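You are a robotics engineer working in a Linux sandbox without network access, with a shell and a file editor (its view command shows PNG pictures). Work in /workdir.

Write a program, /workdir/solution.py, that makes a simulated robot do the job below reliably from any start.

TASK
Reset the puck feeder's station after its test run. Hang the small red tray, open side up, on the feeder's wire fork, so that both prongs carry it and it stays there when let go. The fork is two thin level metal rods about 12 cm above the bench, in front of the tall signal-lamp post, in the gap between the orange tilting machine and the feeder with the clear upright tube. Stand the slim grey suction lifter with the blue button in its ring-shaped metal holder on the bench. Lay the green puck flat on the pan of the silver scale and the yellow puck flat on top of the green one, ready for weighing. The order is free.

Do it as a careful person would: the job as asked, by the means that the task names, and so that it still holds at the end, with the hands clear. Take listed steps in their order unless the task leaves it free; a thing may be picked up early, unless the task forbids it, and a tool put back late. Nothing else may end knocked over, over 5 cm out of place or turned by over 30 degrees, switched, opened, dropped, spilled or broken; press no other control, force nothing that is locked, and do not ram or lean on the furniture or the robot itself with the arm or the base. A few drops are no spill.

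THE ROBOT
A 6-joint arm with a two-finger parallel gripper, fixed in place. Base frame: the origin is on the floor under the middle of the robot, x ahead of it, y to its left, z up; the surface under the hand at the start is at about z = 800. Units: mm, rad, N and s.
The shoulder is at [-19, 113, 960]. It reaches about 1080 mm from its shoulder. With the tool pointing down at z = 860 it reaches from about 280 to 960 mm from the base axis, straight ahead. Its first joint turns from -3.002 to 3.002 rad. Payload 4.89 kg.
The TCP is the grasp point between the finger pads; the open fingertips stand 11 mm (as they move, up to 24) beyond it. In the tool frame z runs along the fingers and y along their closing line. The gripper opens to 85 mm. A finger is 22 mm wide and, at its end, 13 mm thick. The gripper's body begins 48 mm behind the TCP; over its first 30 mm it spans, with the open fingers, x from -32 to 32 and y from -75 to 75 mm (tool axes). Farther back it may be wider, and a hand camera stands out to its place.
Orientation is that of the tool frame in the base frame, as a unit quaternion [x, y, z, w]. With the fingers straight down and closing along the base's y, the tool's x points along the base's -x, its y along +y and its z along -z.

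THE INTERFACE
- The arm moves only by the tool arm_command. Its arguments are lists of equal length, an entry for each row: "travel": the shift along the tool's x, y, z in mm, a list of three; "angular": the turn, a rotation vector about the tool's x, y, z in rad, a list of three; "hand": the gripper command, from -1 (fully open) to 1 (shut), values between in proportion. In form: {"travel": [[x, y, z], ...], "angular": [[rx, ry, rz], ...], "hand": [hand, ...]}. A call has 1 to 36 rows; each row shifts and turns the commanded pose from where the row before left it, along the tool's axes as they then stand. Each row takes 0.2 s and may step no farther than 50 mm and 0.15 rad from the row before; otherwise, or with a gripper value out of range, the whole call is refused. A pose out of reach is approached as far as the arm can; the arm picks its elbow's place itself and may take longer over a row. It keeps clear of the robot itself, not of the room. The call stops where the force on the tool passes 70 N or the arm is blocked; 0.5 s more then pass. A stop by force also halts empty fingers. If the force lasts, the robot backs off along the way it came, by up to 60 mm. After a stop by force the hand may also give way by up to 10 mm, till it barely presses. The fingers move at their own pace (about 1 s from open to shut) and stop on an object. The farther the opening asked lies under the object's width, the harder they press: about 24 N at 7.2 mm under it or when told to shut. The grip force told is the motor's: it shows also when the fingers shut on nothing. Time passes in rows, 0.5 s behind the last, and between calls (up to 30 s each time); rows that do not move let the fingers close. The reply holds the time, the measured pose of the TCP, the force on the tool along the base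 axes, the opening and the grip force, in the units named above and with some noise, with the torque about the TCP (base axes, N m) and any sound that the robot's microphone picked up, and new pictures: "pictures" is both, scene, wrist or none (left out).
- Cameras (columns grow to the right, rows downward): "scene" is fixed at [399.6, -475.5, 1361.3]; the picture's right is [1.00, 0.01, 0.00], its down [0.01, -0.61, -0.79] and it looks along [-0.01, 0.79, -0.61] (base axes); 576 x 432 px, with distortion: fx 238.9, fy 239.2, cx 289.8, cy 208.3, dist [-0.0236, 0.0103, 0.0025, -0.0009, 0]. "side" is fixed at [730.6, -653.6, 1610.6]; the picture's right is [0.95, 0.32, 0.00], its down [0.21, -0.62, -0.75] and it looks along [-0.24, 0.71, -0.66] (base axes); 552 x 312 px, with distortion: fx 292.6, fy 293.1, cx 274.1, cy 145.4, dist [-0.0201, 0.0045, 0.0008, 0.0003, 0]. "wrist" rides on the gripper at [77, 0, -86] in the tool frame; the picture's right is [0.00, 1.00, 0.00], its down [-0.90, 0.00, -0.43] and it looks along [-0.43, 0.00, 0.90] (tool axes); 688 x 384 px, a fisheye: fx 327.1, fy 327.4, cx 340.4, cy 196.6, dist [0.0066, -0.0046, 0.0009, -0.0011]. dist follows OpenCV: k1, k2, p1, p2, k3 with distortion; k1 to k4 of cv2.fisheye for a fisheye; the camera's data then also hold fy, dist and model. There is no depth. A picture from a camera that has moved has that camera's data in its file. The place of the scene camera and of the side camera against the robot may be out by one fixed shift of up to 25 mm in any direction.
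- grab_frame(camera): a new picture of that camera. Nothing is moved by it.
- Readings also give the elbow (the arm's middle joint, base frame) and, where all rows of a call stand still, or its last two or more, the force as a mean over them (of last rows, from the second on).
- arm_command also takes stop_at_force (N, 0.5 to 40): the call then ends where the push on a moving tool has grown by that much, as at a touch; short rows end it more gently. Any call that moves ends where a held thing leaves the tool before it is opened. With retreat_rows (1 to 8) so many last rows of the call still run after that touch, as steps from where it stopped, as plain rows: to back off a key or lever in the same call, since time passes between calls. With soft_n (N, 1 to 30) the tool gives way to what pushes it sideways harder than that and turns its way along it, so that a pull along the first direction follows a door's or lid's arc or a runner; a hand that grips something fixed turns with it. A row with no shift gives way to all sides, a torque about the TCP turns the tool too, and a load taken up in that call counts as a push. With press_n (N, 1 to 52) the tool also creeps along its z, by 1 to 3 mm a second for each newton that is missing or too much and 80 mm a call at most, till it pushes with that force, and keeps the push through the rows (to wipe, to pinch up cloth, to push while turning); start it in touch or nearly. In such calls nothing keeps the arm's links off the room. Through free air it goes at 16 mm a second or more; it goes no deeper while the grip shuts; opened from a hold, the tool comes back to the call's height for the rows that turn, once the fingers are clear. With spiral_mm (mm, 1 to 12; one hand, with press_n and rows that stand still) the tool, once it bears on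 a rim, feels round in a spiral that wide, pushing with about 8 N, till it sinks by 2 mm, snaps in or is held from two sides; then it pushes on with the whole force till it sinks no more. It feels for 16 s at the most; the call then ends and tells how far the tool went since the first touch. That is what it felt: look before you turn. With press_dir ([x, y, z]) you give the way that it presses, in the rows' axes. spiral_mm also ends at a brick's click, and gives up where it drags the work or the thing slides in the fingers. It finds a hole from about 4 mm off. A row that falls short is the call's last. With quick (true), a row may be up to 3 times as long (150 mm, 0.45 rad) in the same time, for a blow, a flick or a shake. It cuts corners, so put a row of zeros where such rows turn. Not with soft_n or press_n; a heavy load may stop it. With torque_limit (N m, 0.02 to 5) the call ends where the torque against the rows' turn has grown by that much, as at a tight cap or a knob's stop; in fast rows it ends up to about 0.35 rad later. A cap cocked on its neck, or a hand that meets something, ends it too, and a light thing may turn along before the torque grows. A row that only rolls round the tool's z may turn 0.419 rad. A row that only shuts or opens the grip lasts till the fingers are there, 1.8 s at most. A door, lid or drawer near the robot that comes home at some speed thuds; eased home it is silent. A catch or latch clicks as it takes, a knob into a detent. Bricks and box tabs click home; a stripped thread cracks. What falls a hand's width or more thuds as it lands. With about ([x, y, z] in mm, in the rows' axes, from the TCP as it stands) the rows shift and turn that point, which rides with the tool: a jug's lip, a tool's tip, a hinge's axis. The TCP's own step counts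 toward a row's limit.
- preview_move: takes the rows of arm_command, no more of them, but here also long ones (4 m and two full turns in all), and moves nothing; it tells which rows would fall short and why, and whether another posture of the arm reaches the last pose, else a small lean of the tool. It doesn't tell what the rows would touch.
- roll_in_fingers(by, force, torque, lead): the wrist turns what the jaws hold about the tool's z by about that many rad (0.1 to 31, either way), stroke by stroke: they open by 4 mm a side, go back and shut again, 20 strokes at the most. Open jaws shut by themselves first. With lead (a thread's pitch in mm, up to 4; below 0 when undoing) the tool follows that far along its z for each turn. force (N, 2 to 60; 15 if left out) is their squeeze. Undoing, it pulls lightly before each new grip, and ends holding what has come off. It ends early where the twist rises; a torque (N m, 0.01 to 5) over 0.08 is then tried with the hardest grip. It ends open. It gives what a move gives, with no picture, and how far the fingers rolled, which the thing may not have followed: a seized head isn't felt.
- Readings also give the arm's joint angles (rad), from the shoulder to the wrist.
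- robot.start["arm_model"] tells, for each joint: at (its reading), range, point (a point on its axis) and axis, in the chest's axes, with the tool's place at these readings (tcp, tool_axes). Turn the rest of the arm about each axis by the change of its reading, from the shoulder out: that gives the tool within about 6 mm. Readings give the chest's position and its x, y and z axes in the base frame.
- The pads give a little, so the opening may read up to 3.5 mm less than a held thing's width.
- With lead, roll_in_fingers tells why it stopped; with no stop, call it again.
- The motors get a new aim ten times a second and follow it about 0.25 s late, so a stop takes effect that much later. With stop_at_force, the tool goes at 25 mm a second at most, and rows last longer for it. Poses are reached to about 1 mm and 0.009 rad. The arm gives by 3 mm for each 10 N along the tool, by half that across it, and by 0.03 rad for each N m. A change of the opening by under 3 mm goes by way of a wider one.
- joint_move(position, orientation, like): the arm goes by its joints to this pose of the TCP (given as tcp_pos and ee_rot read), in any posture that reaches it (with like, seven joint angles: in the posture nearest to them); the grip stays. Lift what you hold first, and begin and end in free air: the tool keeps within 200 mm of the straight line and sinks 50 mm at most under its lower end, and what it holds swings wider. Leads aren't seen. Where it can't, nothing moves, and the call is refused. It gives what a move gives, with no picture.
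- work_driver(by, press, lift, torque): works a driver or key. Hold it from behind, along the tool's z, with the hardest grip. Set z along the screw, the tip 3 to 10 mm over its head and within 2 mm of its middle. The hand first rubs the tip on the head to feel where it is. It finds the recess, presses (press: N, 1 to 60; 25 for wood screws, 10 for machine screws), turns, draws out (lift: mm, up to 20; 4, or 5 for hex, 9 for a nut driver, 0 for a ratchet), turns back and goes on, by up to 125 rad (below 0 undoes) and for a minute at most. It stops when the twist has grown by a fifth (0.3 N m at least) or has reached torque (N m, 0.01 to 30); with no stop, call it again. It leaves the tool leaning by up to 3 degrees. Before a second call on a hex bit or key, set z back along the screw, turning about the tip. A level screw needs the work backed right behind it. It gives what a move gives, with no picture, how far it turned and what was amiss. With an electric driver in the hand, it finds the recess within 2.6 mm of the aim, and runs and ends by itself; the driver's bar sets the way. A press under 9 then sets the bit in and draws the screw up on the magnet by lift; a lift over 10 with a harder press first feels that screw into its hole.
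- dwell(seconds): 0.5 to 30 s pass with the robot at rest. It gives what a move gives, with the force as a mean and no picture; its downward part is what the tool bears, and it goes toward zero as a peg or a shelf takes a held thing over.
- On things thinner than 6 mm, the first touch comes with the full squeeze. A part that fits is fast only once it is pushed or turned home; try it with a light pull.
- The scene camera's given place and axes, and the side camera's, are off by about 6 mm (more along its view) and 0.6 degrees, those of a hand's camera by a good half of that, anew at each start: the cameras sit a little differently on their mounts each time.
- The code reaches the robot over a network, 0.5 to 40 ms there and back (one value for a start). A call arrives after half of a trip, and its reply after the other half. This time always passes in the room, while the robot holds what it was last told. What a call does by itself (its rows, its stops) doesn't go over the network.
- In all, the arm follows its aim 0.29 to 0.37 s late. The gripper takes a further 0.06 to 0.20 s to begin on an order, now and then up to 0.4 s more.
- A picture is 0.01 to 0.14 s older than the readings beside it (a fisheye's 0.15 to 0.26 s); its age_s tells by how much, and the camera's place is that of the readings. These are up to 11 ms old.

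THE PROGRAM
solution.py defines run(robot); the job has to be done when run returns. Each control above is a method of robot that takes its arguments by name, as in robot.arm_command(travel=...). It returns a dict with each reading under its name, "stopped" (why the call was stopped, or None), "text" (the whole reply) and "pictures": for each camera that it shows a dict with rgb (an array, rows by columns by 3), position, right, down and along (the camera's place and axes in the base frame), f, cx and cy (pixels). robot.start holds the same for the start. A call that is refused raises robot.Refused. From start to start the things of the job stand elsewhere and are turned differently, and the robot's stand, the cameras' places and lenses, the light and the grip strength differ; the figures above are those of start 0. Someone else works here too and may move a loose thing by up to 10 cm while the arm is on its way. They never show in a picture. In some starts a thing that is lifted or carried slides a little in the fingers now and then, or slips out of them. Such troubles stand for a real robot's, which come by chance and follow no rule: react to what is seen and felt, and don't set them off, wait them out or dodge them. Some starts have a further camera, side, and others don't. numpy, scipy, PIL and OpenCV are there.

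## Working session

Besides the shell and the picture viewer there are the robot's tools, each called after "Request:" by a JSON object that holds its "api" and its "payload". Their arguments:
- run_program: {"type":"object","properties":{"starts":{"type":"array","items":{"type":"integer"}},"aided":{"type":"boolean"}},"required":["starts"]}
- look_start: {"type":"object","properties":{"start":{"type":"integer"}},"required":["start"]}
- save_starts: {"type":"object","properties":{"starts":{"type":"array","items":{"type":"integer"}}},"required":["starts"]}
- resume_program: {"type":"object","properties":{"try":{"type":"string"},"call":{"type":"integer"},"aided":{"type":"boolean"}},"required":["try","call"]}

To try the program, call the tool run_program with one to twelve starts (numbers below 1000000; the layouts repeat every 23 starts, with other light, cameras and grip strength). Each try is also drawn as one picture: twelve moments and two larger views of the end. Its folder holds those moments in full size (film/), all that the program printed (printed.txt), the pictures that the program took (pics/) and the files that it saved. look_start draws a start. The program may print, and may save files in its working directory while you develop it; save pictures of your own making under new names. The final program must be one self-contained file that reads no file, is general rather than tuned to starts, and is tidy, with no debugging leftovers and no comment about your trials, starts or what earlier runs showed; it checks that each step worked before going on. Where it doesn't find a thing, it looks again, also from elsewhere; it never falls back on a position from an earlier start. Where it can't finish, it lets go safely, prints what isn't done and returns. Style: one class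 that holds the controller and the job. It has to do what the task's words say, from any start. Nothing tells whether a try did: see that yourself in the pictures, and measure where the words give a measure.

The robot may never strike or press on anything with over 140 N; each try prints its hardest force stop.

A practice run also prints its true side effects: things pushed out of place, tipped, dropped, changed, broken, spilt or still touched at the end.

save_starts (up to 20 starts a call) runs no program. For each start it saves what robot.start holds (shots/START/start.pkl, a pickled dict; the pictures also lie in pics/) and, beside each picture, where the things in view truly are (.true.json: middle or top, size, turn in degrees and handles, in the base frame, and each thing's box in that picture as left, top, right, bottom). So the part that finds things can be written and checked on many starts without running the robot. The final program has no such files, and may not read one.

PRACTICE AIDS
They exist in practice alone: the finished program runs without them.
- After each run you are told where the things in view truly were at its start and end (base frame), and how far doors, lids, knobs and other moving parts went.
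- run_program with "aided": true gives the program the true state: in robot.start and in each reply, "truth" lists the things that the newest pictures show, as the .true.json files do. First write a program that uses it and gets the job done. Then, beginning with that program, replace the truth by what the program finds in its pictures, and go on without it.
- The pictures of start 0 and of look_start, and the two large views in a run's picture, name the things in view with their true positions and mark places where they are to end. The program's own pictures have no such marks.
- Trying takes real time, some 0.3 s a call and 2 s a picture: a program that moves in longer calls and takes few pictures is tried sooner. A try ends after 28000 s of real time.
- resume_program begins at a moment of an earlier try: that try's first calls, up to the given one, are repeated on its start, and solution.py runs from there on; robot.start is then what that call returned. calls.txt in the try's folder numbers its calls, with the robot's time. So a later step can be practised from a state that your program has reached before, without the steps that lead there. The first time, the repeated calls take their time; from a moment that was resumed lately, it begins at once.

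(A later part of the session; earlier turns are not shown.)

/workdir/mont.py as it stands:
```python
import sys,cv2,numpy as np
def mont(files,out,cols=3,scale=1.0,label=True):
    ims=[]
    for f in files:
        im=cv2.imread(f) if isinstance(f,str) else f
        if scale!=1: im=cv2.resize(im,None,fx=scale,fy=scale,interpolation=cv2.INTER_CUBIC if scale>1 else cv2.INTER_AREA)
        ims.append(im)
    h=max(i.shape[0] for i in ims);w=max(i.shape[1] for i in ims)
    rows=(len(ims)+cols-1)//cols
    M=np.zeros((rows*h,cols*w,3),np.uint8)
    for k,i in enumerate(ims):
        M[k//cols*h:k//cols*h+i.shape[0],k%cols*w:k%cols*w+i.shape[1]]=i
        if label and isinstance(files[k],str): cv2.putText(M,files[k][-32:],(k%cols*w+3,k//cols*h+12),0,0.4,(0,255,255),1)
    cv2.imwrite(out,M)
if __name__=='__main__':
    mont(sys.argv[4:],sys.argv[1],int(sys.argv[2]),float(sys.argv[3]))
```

```bash
cd /workdir && sed -n 1,360p src/c_control.py
```

```text
# ---------------------------------------------------------------- the controller and the job

class StationReset:
    """Finds the station with the hand camera, plans clear moves among its fixtures and does the job.

    A step that goes wrong raises RuntimeError; the job loop then lets go, looks again and retries.
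    """

    def __init__(self, robot):
        self.robot = robot
        self.station = None   # the station's frame in the base frame
        self.fork = None      # the middle of the prongs' top
        self.things = {}      # name: pose, of the loose things where they were last seen
        self.held = None      # name of the thing in the hand
        self.in_hand = None   # its pose in the tool frame
        self.grip_bias = np.eye(4)  # by which the hand camera sees a load off its true pose
        self.grip_share = 1.0       # of the load's outline that showed when it was taken
        self.mount = np.eye(4)
        self.white = None
        self.command = -1.0
        self.read(robot.start)
        self.measure_arm(robot.start)

    # ------------------------------------------------------------ the arm

    def read(self, reply):
        self.opening = float(reply["width"])
        self.tool = frame(reply["tcp_pos"], Rotation.from_quat(reply["ee_rot"]).as_rotvec())
        heading = heading_of(self.tool, 1) - np.pi / 2
        forward = self.tool[0, 2] * np.cos(heading) + self.tool[1, 2] * np.sin(heading)
        joints = reply["joint angles"]
        nearby = joints[0] - joints[-1]
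        self.pose = np.r_[reply["tcp_pos"], nearby + wrap(heading - nearby), np.arctan2(forward, -self.tool[2, 2])]
        if self.held and self.opening < GRIPS[self.held][1] * 0.4:
            name, self.held = self.held, None
            self.things[name] = frame(np.r_[middle_of(name, self.tool @ self.in_hand)[:2], BENCH])
            raise RuntimeError(f"the {name} slipped out of the fingers")
        return reply

    def measure_arm(self, start):
        model = start["arm_model"]
        points, axes = np.array(model["point"]), np.array(model["axis"])
        side = axes[1]

        def span(a, b):
            return np.linalg.norm(np.cross(points[b] - points[a], side))

        wrist = points[5] + axes[5] * ((points[6] - points[5]) @ axes[5])
        self.arm = SimpleNamespace(
            base=points[0] + start["chest position"], limits=np.array(model["range"])[[0, 1, 3, 4, 6]],
            offsets=(points[[1, 3, 5]] - points[0]) @ side, upper=span(1, 3), fore=span(3, 4),
            link=np.linalg.norm(wrist - points[5]), hand=np.linalg.norm(model["tcp"] - wrist))
        self.arm.limits[0] = np.clip(self.arm.limits[0], -MAST_SWING, np.pi)

    def posture(self, poses):
        """For tool poses: whether the arm takes each with ease, and balls that cover the arm there."""
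        arm, axes = self.arm, tool_axes(poses)
        wrist = poses[:, :3] - arm.hand * axes[..., 2] - arm.base
        radius = np.hypot(wrist[:, 0], wrist[:, 1])
        swing = np.arctan2(wrist[:, 1], wrist[:, 0]) - np.arcsin(np.minimum(arm.offsets[2] / radius, 1))
        out, up = np.c_[np.cos(swing), np.sin(swing), 0 * swing], np.array([0, 0, 1.0])
        side = np.cross(up, out)
        link = np.cross(axes[..., 2], side)
        bend = np.linalg.norm(link, axis=1)
        link = unit(link)
        knee = wrist - arm.link * link
        ahead, above = (knee * out).sum(1), knee[:, 2]
        cosine = (ahead ** 2 + above ** 2 - arm.upper ** 2 - arm.fore ** 2) / (2 * arm.upper * arm.fore)
        elbow = np.arccos(np.clip(cosine, -1, 1))
        shoulder = np.arctan2(ahead, above) - np.arctan2(arm.fore * np.sin(elbow), arm.upper + arm.fore * np.cos(elbow))
        pitch = shoulder + elbow + np.pi / 2 - np.arctan2((link * out).sum(1), link[:, 2])
        roll = np.arctan2((link * axes[..., 1]).sum(1), -(link * axes[..., 0]).sum(1))
        roll = swing - poses[:, 3] + wrap(roll - swing + poses[:, 3])
        joints = np.c_[swing, shoulder, elbow, pitch, roll]
        easy = (((joints > arm.limits[:, 0] + 0.12) & (joints < arm.limits[:, 1] - 0.12)).all(1)
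                & (elbow > 0.25) & (bend > 0.3) & (ahead > 120))
        bent = arm.upper * (np.sin(shoulder)[:, None] * out + np.cos(shoulder)[:, None] * up)
        fore_end = knee + (arm.offsets[1] - arm.offsets[2]) * side
        tubes = [(wrist, knee - 35 * link, 4, 41), (knee, fore_end - 35 * side, 4, 41),
                 (fore_end, bent + arm.offsets[1] * side, 10, 45)]
        centres = np.concatenate([np.linspace(a, b, count, axis=1) for a, b, count, _ in tubes], 1) + arm.base
        return easy, centres, np.concatenate([[radius] * count for _, _, count, radius in tubes])

    def unwound(self, poses):
        """The same tool poses, with the headings counted so that the wrist stays within its turn."""
        poses = np.array(poses, float)
        bearing = np.arctan2(poses[..., 1] - self.arm.base[1], poses[..., 0] - self.arm.base[0]) - 0.2
        poses[..., 3] = bearing + wrap(poses[..., 3] - bearing)
        return poses

    def obstacles(self, skip):
        fixed = [solid for name, solid in FIXTURES.items() if name not in skip]
        if "lifter" not in self.things:
            fixed.append(LOOSE_THINGS_BOUND)
        solids = [placed(self.station, solid) for solid in fixed]
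        return solids + [prism(place @ frame((0, 0, SIZES[name][0][2] / 2)), *SIZES[name])
                         for name, place in self.things.items() if name not in skip and name != self.held]

    def clearance(self, poses, opening=None, skip=()):
        """The least room round the arm, the hand and its load at each pose; negative where it can't be."""
        shape, poses = np.shape(poses)[:-1], np.reshape(poses, (-1, 5))
        balls = hand_balls(GRIPS[self.held][1] if self.held else opening or self.opening)
        own = len(balls)
        if self.held:
            (length, width, height), radius = SIZES[self.held]
            rim = outline((length, width), radius, np.linspace(0, height, 2 + int(height / 40)))[::4]
            points = np.r_[rim, (rim + np.roll(rim, 1, 0)) / 2, rim[::3] * (0.4, 0.4, 1)]
            balls = np.r_[balls, np.c_[apply(self.in_hand, points), np.zeros(len(points))]]
        easy, arm_centres, arm_radii = self.posture(poses)
        centres = np.einsum("nij,kj->nki", tool_axes(poses[easy]), balls[:, :3]) + poses[easy, None, :3]
        room = (centres[:, FINGER_BALLS:own, 2] - balls[FINGER_BALLS:own, 3]).min(1) - BENCH
        own_base = prism(frame(self.arm.base - (0, 0, 100)), (400, 400, 340), 200)
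        room = np.minimum(room, (distance_to(own_base, centres) - balls[:, 3]).min(1))
        centres, radii = np.concatenate([centres, arm_centres[easy]], 1), np.r_[balls[:, 3], arm_radii]
        for solid in self.obstacles(skip):
            room = np.minimum(room, (distance_to(solid, centres) - radii).min(1))
        result = np.full(len(poses), -100.0)
        result[easy] = room
        return result.reshape(shape)

    def best_ways(self, ways, costs, opening=None, skip=(), least=3.0):
        """Those lists of tool poses that have room, the roomiest and cheapest first."""
        ways = np.array(ways)
        ways[..., 3] += (self.unwound(ways[:, 0]) - ways[:, 0])[:, None, 3]
        room = self.clearance(ways, opening, skip).min(1)
        costs = costs + 0.15 * np.maximum(18 - room, 0) + 0.15 * np.abs(ways[:, 0, 3] - self.pose[3])
        return [ways[k] for k in np.argsort(costs) if room[k] > least]

    def rows(self, poses):
        frames = [self.tool] + [tool_frame(pose) for pose in poses]
        steps = [np.linalg.inv(a) @ b for a, b in zip(frames, frames[1:])]
        return {"travel": [step[:3, 3].tolist() for step in steps], "hand": [self.command] * len(steps),
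                "angular": [Rotation.from_matrix(step[:3, :3]).as_rotvec().tolist() for step in steps]}

    def reaches(self, corners):
        """Whether the robot itself lets the arm follow these poses."""
        poses = interpolate([self.pose, *corners], 150, 0.6)[1:37]
        return "row" not in str(self.robot.preview_move(**self.rows(poses)).get("would fall short"))

    def send(self, corners, step=35.0, touch=None):
        """Move through tool poses in straight lines; True if a touch ended the move."""
        poses = interpolate([self.pose, *corners], step, 0.13)[1:]
        options = {"stop_at_force": touch} if touch else {}
        for first in range(0, len(poses), 36):
            reply = self.read(self.robot.arm_command(**self.rows(poses[first:first + 36]), **options))
            if touch and "as much as was asked" in (reply["stopped"] or ""):
                return True
            if reply["stopped"]:
                raise RuntimeError(f"a move was cut short ({reply['stopped']})")
        if np.linalg.norm(self.pose[:3] - poses[-1, :3]) > 10:
            raise RuntimeError("the arm fell short of its aim")
        return False

    def trim(self, pose, tolerance=0.8):
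        """Go the short way to a pose and take out what is left of the error."""
        for _ in range(4):
            error = pose - self.pose
            if np.linalg.norm(error[:3]) < tolerance and np.abs(error[3:]).max() < 0.006:
                break
            self.send([pose], step=15.0)

    def drafts(self, start, goal, rise):
        """The corners of routes, straight or by a hub, at several heights; with a load also low ones that climb late."""
        floors = {max(start[2], goal[2]), start[2]} if self.held else {max(start[2], goal[2])}
        hubs, middle = [self.at(*hub)[:2] for hub in HUBS], (start + goal) / 2
        yield [start, goal]
        for height in [floor + step for floor in floors for step in (0, 25, 60, 120, 200, 300, 400) if step <= rise]:
            first, last = np.r_[start[:2], height, start[3:]], np.r_[goal[:2], height, goal[3:]]
            turns = [[np.r_[hub, height, pose[3:]] for pose in poses]
                     for hub in hubs for poses in ([middle], [start, goal])]
            for via in [[], *turns]:
                if len(via) == 1:
                    yield [start, *via, goal]
                if height > goal[2] - 15:
                    yield [start, first, *via, last, goal]
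                    continue
                for short in (0, 80, 160):
                    foot = last + np.r_[short * unit([first, *via][-1][:2] - last[:2]), 0, 0, 0]
                    yield [start, first, *via, foot, np.r_[foot[:2], goal[2:]], goal]

    def routes(self, start, goal, rise, skip=()):
        """The corners of routes that keep clear of everything, the best first."""
        @functools.lru_cache(maxsize=None)
        def grade(leg):
            """2 for a roomy leg, 1 for a tight one, 0 for a blocked one; near the ends there may be less room."""
            poses = interpolate(np.array(leg), 15, 0.08)
            room = self.clearance(poses, skip=skip)
            gone = np.linalg.norm((poses[:, None] - [start, goal]) * (1, 1, 1, 150, 150), axis=2)
            return sum((room > np.minimum((ends + widening * gone).min(1), most)).all()
                       for widening, most in ((0.06, 20), (0.02, 8)))

        ends, tight = np.minimum(self.clearance([start, goal], skip=skip), 20) - 3, []
        for route in sorted(self.drafts(start, goal, rise), key=self.route_cost):
            legs = [(tuple(a), tuple(b)) for a, b in zip(route, route[1:])][::-1]
            if all(map(grade, legs)):
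                if min(map(grade, legs)) == 2:
                    yield route[1:]
                else:
                    tight.append(route[1:])
        yield from tight

    def route_cost(self, route):
        """Short routes are best; a load is carried low, where a slip does the least harm."""
        route = np.array(route)
        lengths = np.linalg.norm(np.diff(route, axis=0) * (1, 1, 1, 120, 120), axis=1)
        if not self.held:
            return lengths.sum()
        heights = (route[1:, 2] + route[:-1, 2]) / 2 - route[:, 2].min()
        return lengths @ (1 + heights / 50) + self.overflight(route)

    def overflight(self, route):
        """A cost for carrying the load over the blocks or the bench's edge, where a slip would do harm."""
        points = interpolate(route, 20, 10)[:, :3] * (1, 1, 0) + (0, 0, BENCH)
        risky = apply(np.linalg.inv(self.station), points)[:, 0] < BENCH_EDGE + 40
        if "block tray" in self.things:
            risky |= distance_to(prism(self.things["block tray"], *SIZES["block tray"]), points) < 35
        return 80.0 * risky.sum()

    def travel(self, ways, skip=()):
        """Go to the first pose of the first way that can be reached, and return that way."""
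        for rise, way in itertools.product((30, 400) if self.held else (400,), ways[:5]):
            for route in itertools.islice(self.routes(self.pose, way[0], rise, skip), 4):
                if self.reaches([*route, *way[1:]]):
                    self.follow(route, skip)
                    return way
        raise RuntimeError("no clear way for the arm")

    def follow(self, route, skip):
        """Move along a route: briskly in the open, slowly and by feel where it is narrow."""
        step = 25.0 if self.held else 40.0
        poses = interpolate([self.pose, *route], step, 0.11)
        narrow = self.clearance(poses[1:], skip=skip) < 18
        for by_feel, rows in itertools.groupby(range(len(narrow)), narrow.__getitem__):
            if self.send(poses[1:][list(rows)], step + 5, touch=8 if by_feel else None):
                here = np.linalg.norm((poses - self.pose) * (1, 1, 1, 150, 150), axis=1).argmin()
                self.send([poses[max(here - 1, 0)]], step=10.0)
                raise RuntimeError("something is in the way")

    def set_opening(self, opening):
        self.command = float(np.clip(1 - 2 * opening / FULLY_OPEN, -1, 1))
        self.read(self.robot.arm_command(travel=[[0, 0, 0]], angular=[[0, 0, 0]], hand=[self.command]))

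    # ------------------------------------------------------------ looking

    def at(self, x, y, z=BENCH):
        """A point of the station's frame in the base frame."""
        return apply(self.station, (x, y, z))

    def snap(self):
        """A picture of the hand camera, with the arm at rest."""
        self.read(self.robot.dwell(seconds=0.5))
        picture = self.robot.grab_frame(camera="wrist")["pictures"]["wrist"]
        axes = np.array([picture["right"], picture["down"], picture["along"]]).T
        given = frame(picture["position"], Rotation.from_matrix(axes).as_rotvec())
        shot = SimpleNamespace(
            rgb=np.asarray(picture["rgb"]), given=given, camera=given @ self.mount, tool=self.tool,
            opening=self.opening, focal=np.array([picture["f"], picture.get("fy", picture["f"])]),
            centre=np.array([picture["cx"], picture["cy"]]), dist=np.asarray(picture.get("dist", [0.0]), float),
            white=self.white, layers={})
        shot.clear = clear_view(shot)
        if self.white is None:
            self.white = shot.white = white_level([shot])
        return shot

    def look_at(self, point, distance, heading, slant):
        """Picture a point from about this distance, heading and slant, or the nearest that has room."""
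        turn, tip, stretch = np.reshape(np.meshgrid(
            np.arange(-12, 12) * 15 * DEG, np.arange(-2, 4) * 10 * DEG, (1.0, 1.25, 1.6)), (3, -1))
        poses = np.zeros((len(turn), 5))
        poses[:, 3], poses[:, 4] = heading + turn, slant + tip - SIGHT_ANGLE
        sight = distance * stretch[:, None] * (-np.sin(SIGHT_ANGLE), 0, np.cos(SIGHT_ANGLE))
        poses[:, :3] = point - np.einsum("nij,nj->ni", tool_axes(poses), CAMERA_AT + sight)
        self.travel(self.best_ways(poses[:, None], np.abs(turn) + 2.5 * np.abs(tip) + 2 * stretch, least=25))
        return self.snap()

    def survey(self, views):
        """Pictures of the work area from many sides."""
        self.set_opening(FULLY_OPEN)
        facing, shots = heading_of(self.station), []
        for x, y, distance, heading, slant in views:
            with contextlib.suppress(RuntimeError):
                shots.append(self.look_at(self.at(x, y), distance, facing + heading * DEG, slant * DEG))
        if len(shots) < 2:
            raise RuntimeError("no room to look from")
        return shots

    def fork_views(self):
        """Pictures into the gap between the tilting machine and the feeder, one after the other."""
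        for x, y, z, heading, lean in FORK_VIEWS:
            pose = np.r_[self.at(x, y, z), heading_of(self.station) + heading * DEG, lean * DEG]
            with contextlib.suppress(RuntimeError):
                self.travel(self.best_ways([[pose]], 0, least=12))
                yield self.snap()

    def find_station(self):
        """Look round from high up; the slots give the station's heading, the orange cradle its rough place."""
        self.send([np.r_[self.pose[:2], max(self.pose[2], LOOKOUT_HEIGHT), self.pose[3:]]])
        shots = [self.snap()]
        swing = np.arctan2(self.pose[1], self.pose[0])
        for fan in ((-18, 8, 34), (-32, -5, 21, 48)):
            facing = swing + wrap(2 * (slot_heading(shots) - swing)) / 2
            for angle in sorted(facing + np.array(fan) * DEG, reverse=bool(self.pose[3] > facing)):
                place = self.arm.base[:2] + 470 * np.array([np.cos(angle), np.sin(angle)])
                pose = np.r_[place, LOOKOUT_HEIGHT, angle, -5 * DEG]
                if self.reaches([pose]):
                    self.send([pose], step=45.0)
                    shots.append(self.snap())
            turned = frame(turn=(0, 0, facing))
            grid = plane(turned, (0, 1100), (-700, 1100), CRADLE[2, 3], 8.0)
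            orange, _ = mean_over(shots, "orange", grid, least=2)
            match = cv2.blur(orange ** 2, (13, 37)) - 0.5 * cv2.blur(orange ** 2, (25, 49))
            rough = frame(grid.reshape(-1, 3)[match.argmax()] - apply(turned, CRADLE[:3, 3])) @ turned
            if match.max() > 0.25 and self.pin_station(shots, rough, 140, 1.5):
                return shots
        raise RuntimeError("the station was not found")

    def pin_station(self, shots, rough, reach, step):
        """Place the station's frame by the ring of the holder; False if that doesn't show."""
        ring, plainness = holder_ring(shots, rough, reach, step)
        if plainness > 0.13:
            self.station = frame((ring - apply(rough, HOLDER_AT)) * (1, 1, 0)) @ rough
        return plainness > 0.13

    def map_station(self):
        """Find the station, correct the hand camera's mounting and note where the loose things are."""
        far = self.find_station()
        near = self.survey(SURVEY)
        self.white = white_level(far + near)
        for shot in far + near:
            shot.white, shot.layers = self.white, {}
        self.mount = mount_error(far + near)
        for shot in far + near:
            shot.camera = shot.given @ self.mount
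        turn = wrap(2 * (slot_heading(far + near) - heading_of(self.station))) / 2
        if not self.pin_station(near, self.station @ frame(turn=(0, 0, turn)), 50, 0.5):
            self.station = None
            raise RuntimeError("the lifter's holder was not found")
        for name in SIZES:
            self.note(name, far + near)

    def find_fork(self):
        shots = []
        for shot in self.fork_views():
            shots.append(shot)
            offset = prong_offset(shots, self.station) if len(shots) > 1 else None
            if offset is not None:
                self.fork = self.at(offset, 0, PRONG_TOP)
                return
        raise RuntimeError("the fork was not found")

    def note(self, name, shots, near=None):
        """Note where these pictures show a thing, anywhere or near a point; False if they don't."""
        area = self.station, *WORK_AREA
        if near is not None:
            reach = 130 + max(SIZES[name][0][:2]) * 0.7
            area = frame(near * (1, 1, 0), (0, 0, heading_of(self.station))), (-reach, reach), (-reach, reach)
        screens = [placed(self.station, FIXTURES["holder"])]
        place = find_thing(shots, name, area, screens, self.things.get(name) if len(shots) == 1 else None)
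```

```bash
cd /workdir && sed -n 361,700p src/c_control.py; cat src/z_run.py
```

```text
        if place is not None:
            self.things[name] = place
        return place is not None

    def locate(self, *names):
        """Look at things that lie together from two sides; if one isn't there, search the whole bench."""
        missing = list(names)
        if names[0] in self.things:
            middle = middle_of(names[0], self.things[names[0]])
            self.set_opening(FULLY_OPEN)
            if np.linalg.norm((middle - self.at(0, 0))[:2]) < 110:
                shots = list(itertools.islice(self.fork_views(), 2))
            else:
                shots = [self.look_at(middle, 310, self.pose[3], 22 * DEG)]
                side = -1 if self.pose[3] > np.arctan2(middle[1], middle[0]) else 1
                shots.append(self.look_at(middle, 310, self.pose[3] + side * 65 * DEG, 32 * DEG))
            missing = [name for name in names if len(shots) < 2 or not self.note(name, shots, middle)]
        for views in (SURVEY, WIDE_SURVEY):
            if missing:
                for name in missing:
                    self.things.pop(name, None)
                shots = self.survey(views)
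                seen = [name for name in SIZES if self.note(name, shots)]
                missing = [name for name in missing if name not in seen]
        if missing:
            raise RuntimeError(f"the {missing[0]} was not found")

    def measure_grip(self):
        """See how far the load has slid or turned in the fingers since it was taken; returns the picture."""
        shot, best, best_share = self.snap(), None, 0.3
        for turn, slide in itertools.product((0, 0.15, -0.15, 0.35, -0.35), (0, 9)):
            sunk = frame((0, 0, -slide)) @ self.tool @ frame(turn=(0, turn, 0)) @ self.in_hand
            place, share = fit_outline([shot], self.held, sunk, self.tool, GRIP_PLAY)
            if share > best_share:
                best, best_share = place, share + 0.02
            if best_share > 0.85 * self.grip_share:
                break
        if best is None:
            raise RuntimeError(f"the {self.held} doesn't sit in the fingers as it should")
        self.in_hand = np.linalg.inv(self.tool @ self.grip_bias) @ best
        return shot

    def check_grip(self, name):
        """Whether the shut fingers hold a thing as planned; this picture is what later ones are compared with."""
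        _, width, slack = GRIPS[name]
        if abs(self.opening - width) > slack:
            return False
        place = self.things[name]
        seen, self.grip_share = fit_outline([self.snap()], name, place, self.tool, GRIP_PLAY)
        self.grip_bias = np.linalg.inv(self.tool) @ seen @ np.linalg.inv(place) @ self.tool
        return self.grip_share > 0.5 and np.linalg.norm(self.grip_bias[:3, 3]) < 6

    # ------------------------------------------------------------ taking and setting down

    def grasps(self, name, place, for_fork=False):
        """Ways (hover, lifted, grip) to take a thing that lies at `place`, and what each costs."""
        around, width = np.arange(0, 360, 15) * DEG, GRIPS[name][1]
        if name == "tray":
            length, across, height = TRAY_SIZE
            if for_fork:
                liked, leans, depth = FORK_LEAN, FORK_LEAN + np.array([0, -2]) * DEG, 13
                spots = [(0, -27, (TRAY_WALL - across) / 2), (np.pi, 27, (across - TRAY_WALL) / 2)]
            else:
                liked, leans, depth = 10 * DEG, np.arange(-20, 41, 10) * DEG, 19
                spots = [(turn, 0, side * (across - TRAY_WALL) / 2) for turn in (0, np.pi) for side in (-1, 1)]
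                spots += [(turn * np.pi / 2, side * (length - TRAY_WALL) / 2, 0) for turn in (-1, 1) for side in (-1, 1)]
            grips = np.concatenate([aimed(apply(place, (x, y, height - depth)), [heading_of(place) + turn], leans,
                                          finger_reach(width)) for turn, x, y in spots])
        elif name != "lifter":
            liked, leans = 0.0, np.arange(-30, 41, 10) * DEG
            grips = aimed(apply(place, (0, 0, 11)), around, leans, short_of(11, width, leans))
        elif slant_of(place) < 45 * DEG:
            liked = 25 * DEG
            grips = aimed(apply(place, (0, 0, LIFTER_GRIP)), around, np.arange(5, 46, 10) * DEG)
        else:
            liked, leans = -45 * DEG, np.array([-55, -45, -35, -25]) * DEG
            grips = aimed(apply(place, (0, 0, LIFTER_GRIP - 14)), [heading_of(place, 2)], leans,
                          short_of(LIFTER_RADIUS, width, leans))
        ways = np.stack([shifted(grips, 75), shifted(grips, 38), grips], 1)
        return ways, 2 * np.abs(grips[:, 4] - liked)

    def plan_grasp(self, name, for_fork=False):
        place = self.things[name]
        if for_fork:
            return self.fork_grasps(place)
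        below = [other for other in ("scale", "green puck") if place[2, 3] > BENCH + 10 and name != "lifter"]
        ways, costs = self.grasps(name, place)
        lifted = self.unwound(ways[:, 1])
        outward = np.r_[self.at(*OPEN_MIDDLE)[:2] - place[:2, 3], 0, 0, 0]
        exits = self.clearance(np.linspace(lifted, lifted + outward, 6), GRIPS[name][1], (name, *below)).min(0)
        return self.best_ways(ways, costs + 0.06 * np.clip(15 - exits, 0, 25), GRIPS[name][0], (name, *below))

    def fork_grasps(self, place, least=3.0):
        """Leaning ways to take the tray from `place` that let it go on to the fork by a low route."""
        now, found = (self.held, self.in_hand), []
        self.held = None
        for way in self.best_ways(*self.grasps("tray", place, True), GRIPS["tray"][0], ("tray",), least):
            self.held, self.in_hand = "tray", np.linalg.inv(tool_frame(way[-1])) @ place
            for entry, _, _ in self.fork_ways()[:1]:
                route = next(self.routes(way[1], entry, 30), None)
                if route is not None and self.route_cost([way[1], *route]) < LONGEST_CARRY:
                    found.append(way)
        self.held, self.in_hand = now
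        return found

    def fork_ways(self):
        """Ways (entry, over, seat) to slide the held tray in above the prongs and lower it onto them."""
        across, along = self.station[:3, 0], self.station[:3, 1]
        twist = wrap(2 * heading_of(tool_frame((0, 0, 0, 0, FORK_LEAN)) @ self.in_hand)) / 2
        ways, costs = [], []
        for turn, tilt, x, y in itertools.product((2, 4, 6), (-3, -1.5, 0, 1.5, 3), (0, 3, 6), (0, -3)):
            heading = heading_of(self.station) + (90 + turn) * DEG - twist
            seat, = self.holding_at(self.fork + x * across + y * along, [heading], tilt * DEG)
            over = shifted(seat, up=PRONG_TIP_RISE + 5 + abs(tilt))
            ways.append([shifted(over, up=7) + np.r_[12 * across - 140 * along, 0, 0], over, seat])
            costs.append(0.04 * turn + 0.12 * abs(tilt) + 0.04 * x - 0.05 * y)
        return self.best_ways(ways, np.array(costs), skip=("fork",))

    def pick(self, name, for_fork=False):
        """Take a thing, with a last look from just above it in case it has been moved."""
        opening = GRIPS[name][0]
        for _ in range(4):
            ways = self.plan_grasp(name, for_fork)
            if not ways:
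                raise RuntimeError(f"no room to take the {name}")
            self.set_opening(opening)
            way, planned = self.travel(ways), self.things[name]
            if not self.note(name, [self.snap()], middle_of(name, planned)):
                self.locate(name)
                continue
            ways = self.plan_grasp(name, for_fork)
            change = [np.linalg.norm((other[-1] - way[-1]) * (1, 1, 1, 100, 200)) for other in ways]
            if min(change, default=np.inf) < 18:
                break
        else:
            raise RuntimeError(f"the {name} didn't stay in view")
        hover, lifted, grip = ways[int(np.argmin(change))]
        if self.send([lifted], touch=5):
            self.send([hover])
            raise RuntimeError(f"something is in the way of the {name}")
        self.trim(lifted)
        blocked = self.send([grip], step=4.0, touch=4)
        if not blocked:
            self.trim(grip)
            self.set_opening(0)
        if blocked or not self.check_grip(name):
            self.set_opening(opening)
            self.send([hover])
            raise RuntimeError(f"the fingers missed the {name}")
        self.held, self.in_hand = name, np.linalg.inv(self.tool) @ self.things[name]
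        self.send([shifted(grip, up=4), lifted], step=8.0)

    def holding_at(self, point, headings, tilt=0.0):
        """Tool poses that hold the load upright, or tilted a little, with its underside at this point."""
        up = self.in_hand[:3, 2]
        poses = aimed(point, headings, np.arctan2(-up[0], -up[2]) + np.atleast_1d(tilt))
        poses[:, :3] -= tool_axes(poses) @ self.in_hand[:3, 3]
        return poses

    def lower(self, seat, slack=5.0):
        """Lower the load till something carries it; True if that is at the height of `seat`."""
        touched = self.send([shifted(seat, up=-slack - 2)], step=1.5, touch=3)
        return touched and abs(self.pose[2] - seat[2]) < slack

    def release(self, skip=()):
        """Open the fingers a little and draw them back along their own line."""
        name, self.held = self.held, None
        self.things[name] = self.tool @ self.in_hand
        self.set_opening(self.opening + (13 if name == "tray" else 20))
        self.back_off((name, *skip))

    def back_off(self, skip):
        backs = shifted(np.tile(self.pose, (7, 1)), np.arange(0, 70, 10)[:, None])
        room = self.clearance(backs, skip=skip)
        free = np.logical_and.accumulate(room > min(room[0], 6) - 3)
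        self.send([backs[max(free.sum() - 1, 3)]], step=6.0, touch=4)

    def deliver(self, plan, skip, look_for=None):
        """Bring the load along a way (entry, over, seat) from `plan`, feel it seated and let go."""
        self.travel(plan())
        for ahead, aside, up in ((0, 0, 0), (0, 0, 2), (3, 0, 3), (-3, 0, 3), (0, 3, 4), (0, -3, 4)):
            shot = self.measure_grip()
            if look_for:
                self.note(look_for, [shot], middle_of(look_for, self.things[look_for]))
            ways = plan()[:5]
            for way in ways:
                way[:, :3] += apply(frame(turn=(0, 0, way[0, 3])), [(ahead, aside, lift) for lift in (up, up, 0)])
            entry, over, seat = self.travel(ways, skip)
            self.trim(entry)
            if not self.send([over], step=5.0, touch=4):
                self.trim(over)
                if self.lower(seat):
                    return self.release(skip)
                self.send([over], step=5.0)
            self.send([entry], step=8.0)
        raise RuntimeError(f"the {self.held} could not be seated")

    def set_aside(self, for_fork=False):
        """Set the load down on a free spot of the bench; the tray, if asked, so that it can go to the fork."""
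        points = plane(self.station, *SPARE_AREA, BENCH, 40.0).reshape(-1, 3)
        seats = np.concatenate([self.holding_at(point, self.pose[3] + np.arange(-8, 9) * 20 * DEG) for point in points])
        costs = np.linalg.norm(seats[:, :2] - self.pose[:2], axis=1) / 300
        if for_fork:
            twist = heading_of(self.tool @ self.in_hand) - self.pose[3]
            costs += 2 * np.abs(np.cos(seats[:, 3] + twist - heading_of(self.station)))
            costs += np.abs(apply(np.linalg.inv(self.station), seats[:, :3])[:, 0] - 60) / 120
        ways = self.best_ways(np.stack([shifted(seats, up=40), shifted(seats, up=15), seats], 1), costs, least=15)
        if for_fork:
            serving = (way for way in ways[:60] if self.fork_grasps(tool_frame(way[-1]) @ self.in_hand, least=10))
            ways = list(itertools.islice(serving, 4))
        _, over, seat = self.travel(ways)
        if not self.send([over], step=4.0, touch=3):
            self.lower(seat, slack=12)
        self.release()

    # ------------------------------------------------------------ the job

    def goal(self, name):
        """Where the middle of a thing's underside belongs."""
        if name == "lifter":
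            return self.at(*HOLDER_AT[:2], BENCH + SEAT_HEIGHT)
        if name == "tray":
            return self.fork
        if name == "green puck":
            return apply(self.things["scale"], (0, PAN_OFFSET, SCALE_SIZE[2]))
        return apply(self.things["green puck"], (0, 0, PUCK_HEIGHT))

    def is_done(self, name):
        """Whether a thing was last seen where it belongs."""
        needs = {"green puck": "scale" in self.things, "tray": self.fork is not None,
                 "yellow puck": name == "yellow puck" and self.is_done("green puck")}
        if name not in self.things or name == self.held or not needs.get(name, True):
            return False
        place = self.things[name]
        off = place[:3, 3] - self.goal(name)
        sideways, slant = {"lifter": (9, 14), "tray": (11, 7), "green puck": (22, 7), "yellow puck": (7, 7)}[name]
        askew = name == "tray" and abs(np.cos(heading_of(place) - heading_of(self.station))) > np.sin(9 * DEG)
        return np.hypot(*off[:2]) < sideways and abs(off[2]) < 5 and slant_of(place) < slant * DEG and not askew

    def seat_lifter(self):
        def plan():
            seats = self.holding_at(self.goal("lifter"), self.pose[3] + np.arange(-12, 12) * 15 * DEG)
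            ways = np.stack([shifted(seats, up=70), shifted(seats, up=38), seats], 1)
            return self.best_ways(ways, 0, skip=skip, least=8)

        skip = "holder", "holder foot"
        self.pick("lifter")
        self.deliver(plan, skip)
        self.locate("lifter")

    def hang_tray(self):
        if self.fork is None:
            self.find_fork()
        if not self.plan_grasp("tray", for_fork=True):
            self.pick("tray")
            self.set_aside(for_fork=True)
        self.pick("tray", for_fork=True)
        self.deliver(self.fork_ways, ("fork",))
        self.locate("tray")

    def lay_puck(self, name):
        def plan():
            seats = self.holding_at(self.goal(name), self.pose[3] + np.arange(-12, 12) * 15 * DEG)
            ahead = 45 * np.c_[np.cos(seats[:, 3]), np.sin(seats[:, 3]), np.zeros((len(seats), 3))]
            ways = np.stack([shifted(seats, up=28) + ahead * (name == "yellow puck"), shifted(seats, up=9), seats], 1)
            return self.best_ways(ways, 0, skip=skip, least=8)

        skip = "scale", "green puck"
        if name == "green puck":
            if "scale" not in self.things:
                self.locate("scale")
            self.clear_yellow_puck()
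        elif not self.is_done("green puck"):
            raise RuntimeError("the green puck has to lie on the pan first")
        self.pick(name)
        self.deliver(plan, skip, "green puck" if name == "yellow puck" else None)
        self.locate(name, "scale")

    def clear_yellow_puck(self):
        """Take the yellow puck away if it lies on the green one or on the pan's middle."""
        if "yellow puck" in self.things:
            yellow = self.things["yellow puck"][:3, 3]
            on_green = np.linalg.norm(yellow - self.goal("yellow puck")) < 40 and yellow[2] > BENCH + 10
            if on_green or np.linalg.norm((yellow - self.goal("green puck"))[:2]) < 62:
                self.pick("yellow puck")
                self.set_aside()

    def let_go(self):
        """After trouble: set down what is still held and get the fingers clear."""
        with contextlib.suppress(RuntimeError):
            if self.held:
                self.set_aside()
            else:
                self.back_off(tuple(GRIPS))

    def attempt(self, action, *arguments):
        try:
            action(*arguments)
            return True
        except (RuntimeError, self.robot.Refused) as trouble:
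            print(f"trouble: {trouble}")
            if self.station is not None:
                self.let_go()
            return False

    def run(self):
        steps = {"lifter": self.seat_lifter, "tray": self.hang_tray,
                 "green puck": lambda: self.lay_puck("green puck"), "yellow puck": lambda: self.lay_puck("yellow puck")}
        if any(self.attempt(self.map_station) for _ in range(3)):
            unsure, inspected = {name for name in steps if name not in self.things}, False
            for _ in range(8):
                for name, step in steps.items():
                    for _ in range(2):
                        if name in unsure and self.attempt(self.locate, name):
                            unsure.remove(name)
                        if name not in unsure and not self.is_done(name) and not self.attempt(step):
                            unsure.add(name)
                if not unsure and all(map(self.is_done, steps)):
                    if inspected:
                        break
                    unsure, inspected = {"lifter", "tray", "yellow puck"}, True
            self.attempt(self.park)
        undone = [name for name in steps if self.station is None or not self.is_done(name)]
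        print("not done: " + ", ".join(undone) if undone else "done")

    def park(self):
        self.look_at(self.at(-20, -520), 480, heading_of(self.station), 10 * DEG)
        self.set_opening(FULLY_OPEN)


def run(robot):
    StationReset(robot).run()
```

```bash
cd /workdir && cat dev/log.py dev/lib.py dev/e12.py dev/show.sh
```

```text
def run(robot):
    import pickle,time,traceback
    np.set_printoptions(suppress=True,linewidth=220,precision=1)
    out=open('log.txt','w'); state=dict(truth=[],clock=0,n=0,rep=None,calls=0); metas=[]
    def log(*a): print('%4d %6.1f'%(state['calls'],state['clock']),*a,file=out,flush=True)
    class Rob:
        Refused=robot.Refused; start=robot.start
        def __getattr__(s,k):
            def f(**kw):
                r=getattr(robot,k)(**kw); state['calls']+=1
                if k=='grab_frame': state['truth']=r.get('truth') or []; state['n']+=1
                if 'clock' in r: state['clock']=r['clock']
                if 'wrist_force' in r:
                    state['rep']=r
                    extra=[l for l in r['text'].split('\n') if l.split(':')[0] not in('clock','tcp_pos','ee_rot','wrist_force','moment','width','finger_force','joint angles','elbow','chest position','chest axes','mean force',"joints allow a turn about the tool's z of")]
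                    if any('as much as was asked' not in l for l in extra) or (r['stopped'] and kw.get('stop_at_force')!=3): log('   !',k,r['tcp_pos'],'F',r['wrist_force'],'w',r['width'],' | '.join(extra)[:220])
                if k=='preview_move' and 'row' in str(r.get('would fall short')): log('   preview',r['text'][-150:])
                return r
            return f
    TN={'tray':'catch tray','lifter':'suction lifter','green puck':'puck','yellow puck':'puck','scale':'bench scale','block tray':'block tray'}
    def vs(name,P):
        c=apply(P,(0,0,64.5)) if name=='lifter' else middle_of(name,P)
        tt=[t for t in state['truth'] if t['name']==TN[name]]
        s='at %s slant %.1f'%(c,slant_of(P)/DEG)
        if tt:
            t=min(tt,key=lambda t:np.linalg.norm(t['centre']-c)); s+=' ERR %s true tilt %s'%(c-t['centre'],t.get('tilt'))
            if name=='tray': s+=' yawerr %.1f'%(wrap(2*(heading_of(P)-(t['yaw']+90)*DEG))/2/DEG)
        return s
    G=globals(); fo=G['fit_outline']; shares=[]
    def fo2(*a):
        r=fo(*a); shares.append(round(r[1],2)); return r
    G['fit_outline']=fo2
    class J(StationReset):
        def st(s,p=None):
            p=s.pose if p is None else p
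            return np.r_[apply(np.linalg.inv(s.station),p[:3]),(p[3]-heading_of(s.station))/DEG,p[4]/DEG] if s.station is not None else p
        def snap(s):
            sh=super().snap(); sh.n=state['n']-1
            metas.append(dict({k:v for k,v in vars(sh).items() if k not in('rgb','layers','clear')},held=s.held,in_hand=s.in_hand,things=dict(s.things),truth=state['truth'],station=s.station))
            return sh
        def note(s,name,shots,near=None):
            shares.clear(); r=super().note(name,shots,near)
            log('note',name,'pics',shots[0].n,'-',shots[-1].n,'shares',list(map(float,shares)),vs(name,s.things[name]) if r else 'NOT FOUND'); return r
        def measure_grip(s):
            shares.clear(); old=s.in_hand
            try: sh=super().measure_grip()
            finally: log('grip',s.held,'pic',state['n']-1,'shares',list(map(float,shares)))
            d=s.in_hand@np.linalg.inv(old)
            log('     moved',d[:3,3],Rotation.from_matrix(d[:3,:3]).as_rotvec()/DEG,vs(s.held,s.tool@s.in_hand),'| before:',vs(s.held,s.tool@old).split('ERR')[-1]); return sh
        def lower(s,seat,slack=5.0):
            r=super().lower(seat,slack); log('lower',r,'dz %.1f'%(s.pose[2]-seat[2]),s.st(),'F',state['rep']['wrist_force']); return r
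        def pick(s,name,for_fork=False):
            log('PICK',name,for_fork); super().pick(name,for_fork); d=s.grip_bias; log('picked',s.st(),'w',s.opening,'F',state['rep']['wrist_force'],state['rep']['finger_force'],'bias',d[:3,3],Rotation.from_matrix(d[:3,:3]).as_rotvec()/DEG,'share %.2f'%s.grip_share)
        def check_grip(s,name):
            r=super().check_grip(name)
            if not r: log('BAD GRIP w',s.opening,s.grip_share,s.grip_bias[:3,3])
            return r
        def release(s,skip=()):
            super().release(skip); log('released',s.st())
        def find_fork(s):
            super().find_fork(); tt=[t for t in state['truth'] if 'fork' in t['name']]; log('fork',s.fork,s.fork-tt[0]['top'] if tt else '','mount',s.mount[:3,3])
        def attempt(s,action,*a):
            def act(*a):
                try: action(*a)
                except Exception as e: log('TROUBLE',e,s.st(),[f.name for f in traceback.extract_tb(e.__traceback__)][1:]); raise
            return super().attempt(act,*a)
    j=J(Rob())
    try: (G.get('main') or J.run)(j)
    finally:
        log('END cpu %.0f pics %d'%(time.process_time(),state['n'])); pickle.dump((metas,j.mount,j.white,j.station),open('metas.pkl','wb'))
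import sys,pickle,types,numpy as np,cv2,json,glob
sys.path.insert(0,'/workdir')
def build(*extra):
    src=''.join(open('/workdir/src/'+f).read() for f in ('a_geometry.py','b_vision.py','c_control.py')+extra)
    m=types.ModuleType('sol'); exec(compile(src,'sol','exec'),m.__dict__); return m
from mont import mont
def bgr(s): return s.rgb[...,::-1].copy()
import tab2
def fake(S,n):
    class R:
        def __init__(s,st): s.start=st
        def dwell(s,**k): return s.start
        def grab_frame(s,**k): return s.start
        def preview_move(s,**k): return {}
    j=S.StationReset(R(pickle.load(open(f'/workdir/shots/{n}/start.pkl','rb'))))
    o,a,_=tab2.station(n); j.station=S.frame(np.r_[o,0],(0,0,a)); return j
STARTS=[1,3,4,5,7,11,12,13,17,19,21,32]
def survey(S,n,run='011',cal=True):
    import os
    A,B,F,rough=pickle.load(open(f'/workdir/runs/{run}_start{n}/survey.pkl','rb'))
    j=fake(S,n); w=S.white_level(A+B)
    for s in A+B+F: s.white=w; s.layers={}; s.clear=S.clear_view(s)
    f=f'/workdir/runs/{run}_start{n}/mount.npy'
    if not os.path.exists(f): np.save(f,S.mount_error(A+B))
    j.mount=np.load(f); j.white=w
    if cal:
        for s in A+B+F: s.camera=s.given@j.mount
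    return j,A,B,F
def rgb_over(S,shots,pts):
    out=[]
    for s in shots:
        p=S.project(s,pts); m=S.sample(s.clear,p)
        out.append((cv2.remap(s.rgb,p.astype(np.float32),None,cv2.INTER_CUBIC)*(0.3+0.7*m[...,None])).astype(np.uint8)[::-1,:,::-1])
    return out
def load(S,run,n):
    m,mount,white,st=pickle.load(open(f'/workdir/runs/{run}_start{n}/metas.pkl','rb'))
    files=sorted(glob.glob(f'/workdir/runs/{run}_start{n}/pics/*_wrist.png')); files=files[len(files)-len(m):]
    shots=[]
    for k,f in zip(m,files):
        s=types.SimpleNamespace(**k); s.rgb=cv2.imread(f)[...,::-1].copy(); s.layers={}; s.white=white; s.camera=s.given@mount; s.clear=S.clear_view(s); s.file=f; shots.append(s)
    j=fake(S,n%23); j.station=st; j.mount=mount; j.white=white
    return j,shots
def from_station(S,j,p):
    return np.r_[j.at(*p[:3]),S.heading_of(j.station)+p[3]*S.DEG,p[4]*S.DEG]
def nearest(S,j,pose,opening,k=4):
    b=S.hand_balls(opening); c=S.apply(S.tool_frame(pose),b[:,:3]); r=b[:,3]
    e,ac,ar=j.posture(pose[None]); c=np.r_[c,ac[0]]; r=np.r_[r,ar]; out=[]
    for name,(pl,h,rad) in S.FIXTURES.items():
        d=S.distance_to((j.station@pl,h,rad),c)-r; i=d.argmin(); out.append((round(float(d[i]),1),name,b[i].round().tolist() if i<len(b) else 'arm%d'%(i-len(b))))
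    return sorted(out)[:k]
# kinematic dry run of all layouts with true poses
import sys,time; sys.path.insert(0,'dev')
from lib import *
S=build(); D=S.DEG
np.set_printoptions(suppress=True,linewidth=200)
def setup(n):
    j=fake(S,n); T=tab2.truth(n); a=S.heading_of(j.station); pk=['green puck','yellow puck']
    for t in T:
        c=t.get('centre',t.get('top')); P=lambda yaw:S.frame((c[0],c[1],800),(0,0,yaw*D))
        if t['name']=='catch tray': j.things['tray']=P(t['yaw']+90)
        if t['name']=='suction lifter': j.things['lifter']=P(0)
        if t['name']=='puck': j.things[pk.pop()]=P(0)
        if t['name']=='bench scale pan':
            j.things['scale']=P(t['yaw'])@S.frame((0,-18,0)); j.things['block tray']=P(t['yaw'])@S.frame((235,-38,0))
    j.fork=j.at(0,0,925); j.log=[]; j.pose=np.r_[j.at(-250,-660,1100),a,0]; j.tool=S.tool_frame(j.pose)
    def send(c,step=35,touch=None):
        j.pose=np.array(c[-1]); j.tool=S.tool_frame(j.pose); return False
    j.send=send; j.check_grip=lambda n:True; fol=j.follow
    def follow(r,skip):
        P=S.interpolate([j.pose,*r],10,10); c=j.clearance(P,skip=skip)
        if j.held and len(P)>3: j.log.append('[%dcm hi%d nar%d o%d]'%(len(P),(P[:,2]>j.pose[2]+40).sum(),(c<18).sum(),j.overflight([j.pose,*r])/80))
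        fol(r,skip)
    j.follow=follow
    def so(o): j.opening=o if o>0 else S.GRIPS[j.cur][1]
    j.set_opening=so; j.snap=lambda:None; j.note=lambda *a:True; j.measure_grip=lambda:None; j.find_fork=lambda:None
    j.lower=lambda seat,slack=5:(send([seat]),True)[1]
    pick=j.pick
    def pk_(name,for_fork=False):
        j.cur=name; pick(name,for_fork); j.log.append('%s l%d'%(name[:2],round(j.pose[4]/D)))
    j.pick=pk_
    rel=j.release
    def rel_(skip=()):
        j.log.append('c%d'%j.clearance([j.pose],skip=skip)[0]); rel(skip)
    j.release=rel_
    class Refused(Exception): pass
    j.robot.Refused=Refused; j.map_station=lambda:None
    return j
if __name__=='__main__':
  for n in map(int,sys.argv[1:]) if len(sys.argv)>1 else range(23):
    j=setup(n); t=time.time(); print(n,len(j.things),end=' '); j.run(); print('   ',' '.join(j.log),'%.0fs'%(time.time()-t))
#!/bin/bash
# usage: show.sh run start [pattern] [context]
f=/workdir/runs/$1_start$2/log.txt
cut -c1-${W:-215} $f | sed 's/the force on the tool changed by as much as was asked; the commanded pose now lies.*/TOUCH/; s/; the commanded pose is.*//' | grep -E -B${4:-0} -A${4:-0} "${3:-.}"
```

```bash
cd /workdir && W=190 dev/show.sh 013 0 'PICK|picked|TROUBLE|grip|moved|lower|released|!' | head -90
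```

```text
  44   43.8 PICK lifter False
--
  60   73.4 picked [  60.6 -623.7  937.9   14.6   25.1] w 31.0 F [-0.7, 0.2, -1.6] 24.0 bias [ 1.1  0.1 -0.5] [ 0.  -1.3  0. ] share 0.75
  62   75.5    ! arm_command [672.1, -88.4, 982.2] F [-0.4, -1.4, -0.2] w 0.0 stopped in row 8: the held thing left the tool
  62   75.5 TROUBLE the lifter slipped out of the fingers [  61.6 -592.6  982.2   14.5   25. ] ['seat_lifter', 'deliver', 'travel', 'send', 'read']
--
  72   87.3 PICK lifter False
--
  88  105.8 picked [  42.8 -581.2  937.2  -45.1   24.8] w 30.7 F [-0.9, 0.5, -1.2] 23.6 bias [ 1.5 -0.  -0.6] [-0.1 -1.4  0.1] share 0.74
  92  110.2 grip lifter pic 17 shares [0.68]
  92  110.2      moved [ 0.2  0.  -0.1] [ 0.1 -0.1 -0.1] at [ 733.4 -270.3  943.4] slant 0.3 ERR [-1.6  0.7  0.4] true tilt 0 | before:  [-1.4  0.6  0.4] true tilt 0
 100  123.2 lower True dz 0.3 [ 125.6 -775.2  911.5  -44.8   24.9] F [0.7, -0.3, -0.1]
 102  127.5 released [ 108.  -757.4  965.6  -44.8   24.9]
--
 119  147.5 PICK tray False
--
 133  166.5 TROUBLE the tray slipped out of the fingers [-213.  -448.3  877.7  128.7   10. ] ['hang_tray', 'pick', 'pick', 'send', 'read']
 134  167.3    ! arm_command [397.4, 55.8, 878.1] F [0.0, 0.7, -0.2] w 0.1 stopped in row 2: the held thing left the tool
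--
 143  175.0 PICK tray False
--
 156  191.2 picked [-207.4 -450.8  877.3  128.7    9.8] w 2.7 F [-0.3, -1.6, -0.5] 19.5 bias [-0.7  0.9  0.7] [-0.1  0.1  0.2] share 0.96
 158  200.6    ! arm_command [645.7, 26.1, 879.8] F [-0.1, 0.7, 0.1] w 0.3 stopped in row 20: the held thing left the tool
 158  200.6 TROUBLE the tray slipped out of the fingers [  35.2 -478.1  879.8   20.5    9.8] ['hang_tray', 'set_aside', 'travel', 'send', 'read']
 159  203.7 PICK green puck False
--
 172  220.3 picked [ 195.2 -521.8  861.2   45.2    0. ] w 54.2 F [0.2, 0.8, -0.6] 23.7 bias [ 0.2 -0.5  1.3] [ 0. -3. -0.] share 0.92
 176  226.5 grip green puck pic 30 shares [0.92]
 176  226.5      moved [ 0.5 -0.5  1.3] [ 0.1 -4.1  0. ] at [ 343.4 -239.3  856.5] slant 4.0 ERR [ 0.4 -0.3 -1.5] true tilt 0 | before:  [-0.3 -0.3 -0.2] true tilt 0
 186  236.6 lower True dz 0.6 [-265.2 -746.9  843.3   44.7   -3.9] F [-0.8, 0.5, 1.2]
 188  240.9 released [-261.6 -743.5  903.    44.7   -4.3]
--
 197  248.3 PICK yellow puck False
--
 211  268.6 picked [ 187.5 -226.2  860.5    0.3   -0. ] w 53.7 F [-0.7, 0.5, -0.6] 23.9 bias [ 0.  -0.8  0.3] [ 0.2 -1.6  0. ] share 1.00
 213  272.0    ! arm_command [646.7, 48.6, 890.9] F [0.1, -0.9, 0.6] w 0.0 stopped in row 14: the held thing left the tool
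 213  272.0 TROUBLE the yellow puck slipped out of the fingers [  36.2 -455.6  890.9    0.1    0.1] ['<lambda>', 'lay_puck', 'deliver', 'travel', 'send', 'read']
--
 223  283.5 PICK yellow puck False
--
 238  301.6 picked [ 101.  -364.9  861.    45.2   -9.6] w 53.7 F [0.0, -0.2, -0.6] 23.9 bias [ 0.4 -0.1  0.1] [-0.1 -1.3 -0. ] share 0.99
 242  307.4 grip yellow puck pic 39 shares [1.0]
 242  307.4      moved [-1.4 -0.   5.7] [-0.1  0.8 -0.1] at [ 376.2 -209.7  872.8] slant 1.1 ERR [ 0.2  0.3 -0.2] true tilt 0 | before:  [0.1 0.3 5.6] true tilt 0
--
 252  318.8 lower True dz -0.3 [-262.8 -744.7  868.3   44.6   -9.7] F [0.7, -0.1, 0.4]
 254  323.1 released [-256.4 -737.7  927.5   44.5   -9.4]
--
 272  341.9 PICK tray True
--
 289  365.4 TROUBLE the fingers missed the tray [  16.9 -512.9  899.9  136.5   38.1] ['hang_tray', 'pick', 'pick']
--
 299  377.3 PICK tray True
--
 311  395.4 picked [ -65.8 -466.   870.5  136.1   38.4] w 2.9 F [-0.7, -0.2, -0.9] 18.8 bias [0.3 0.9 0.1] [-0.2 -0.   0. ] share 1.00
 313  401.1    ! arm_command [665.5, 323.9, 985.3] F [-0.2, -0.5, -0.2] w 0.0 heard: thud | stopped in row 21: the held thing left the tool
 313  401.1 TROUBLE the tray slipped out of the fingers [  55.  -180.3  985.3   92.7   37.6] ['hang_tray', 'deliver', 'travel', 'send', 'read']
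--
 323  413.4 PICK tray True
--
 339  435.1 picked [  79.8 -272.4  870.6   97.8   38. ] w 2.9 F [0.4, -0.3, 0.0] 19.1 bias [ 1.3  0.2 -1.9] [-0.  -0.8  0.2] share 0.97
 343  439.1 grip tray pic 53 shares [1.0]
 343  439.1      moved [-1.   0.4  1. ] [ 0.1 -0.8 -0.4] at [620.7 364.2 961.6] slant 0.7 ERR [-0.3  2.2 -0.4] true tilt 1 yawerr 0.7 | before:  [ 0.2  0.6 -0.5] true tilt 1 yawerr 0.4
 349  451.3 lower True dz -0.1 [ 46.7 -41.4 966.2  92.2  37.5] F [0.6, -0.7, 0.3]
 351  455.4 released [  46.4  -76.5 1012.9   92.    36.9]
```

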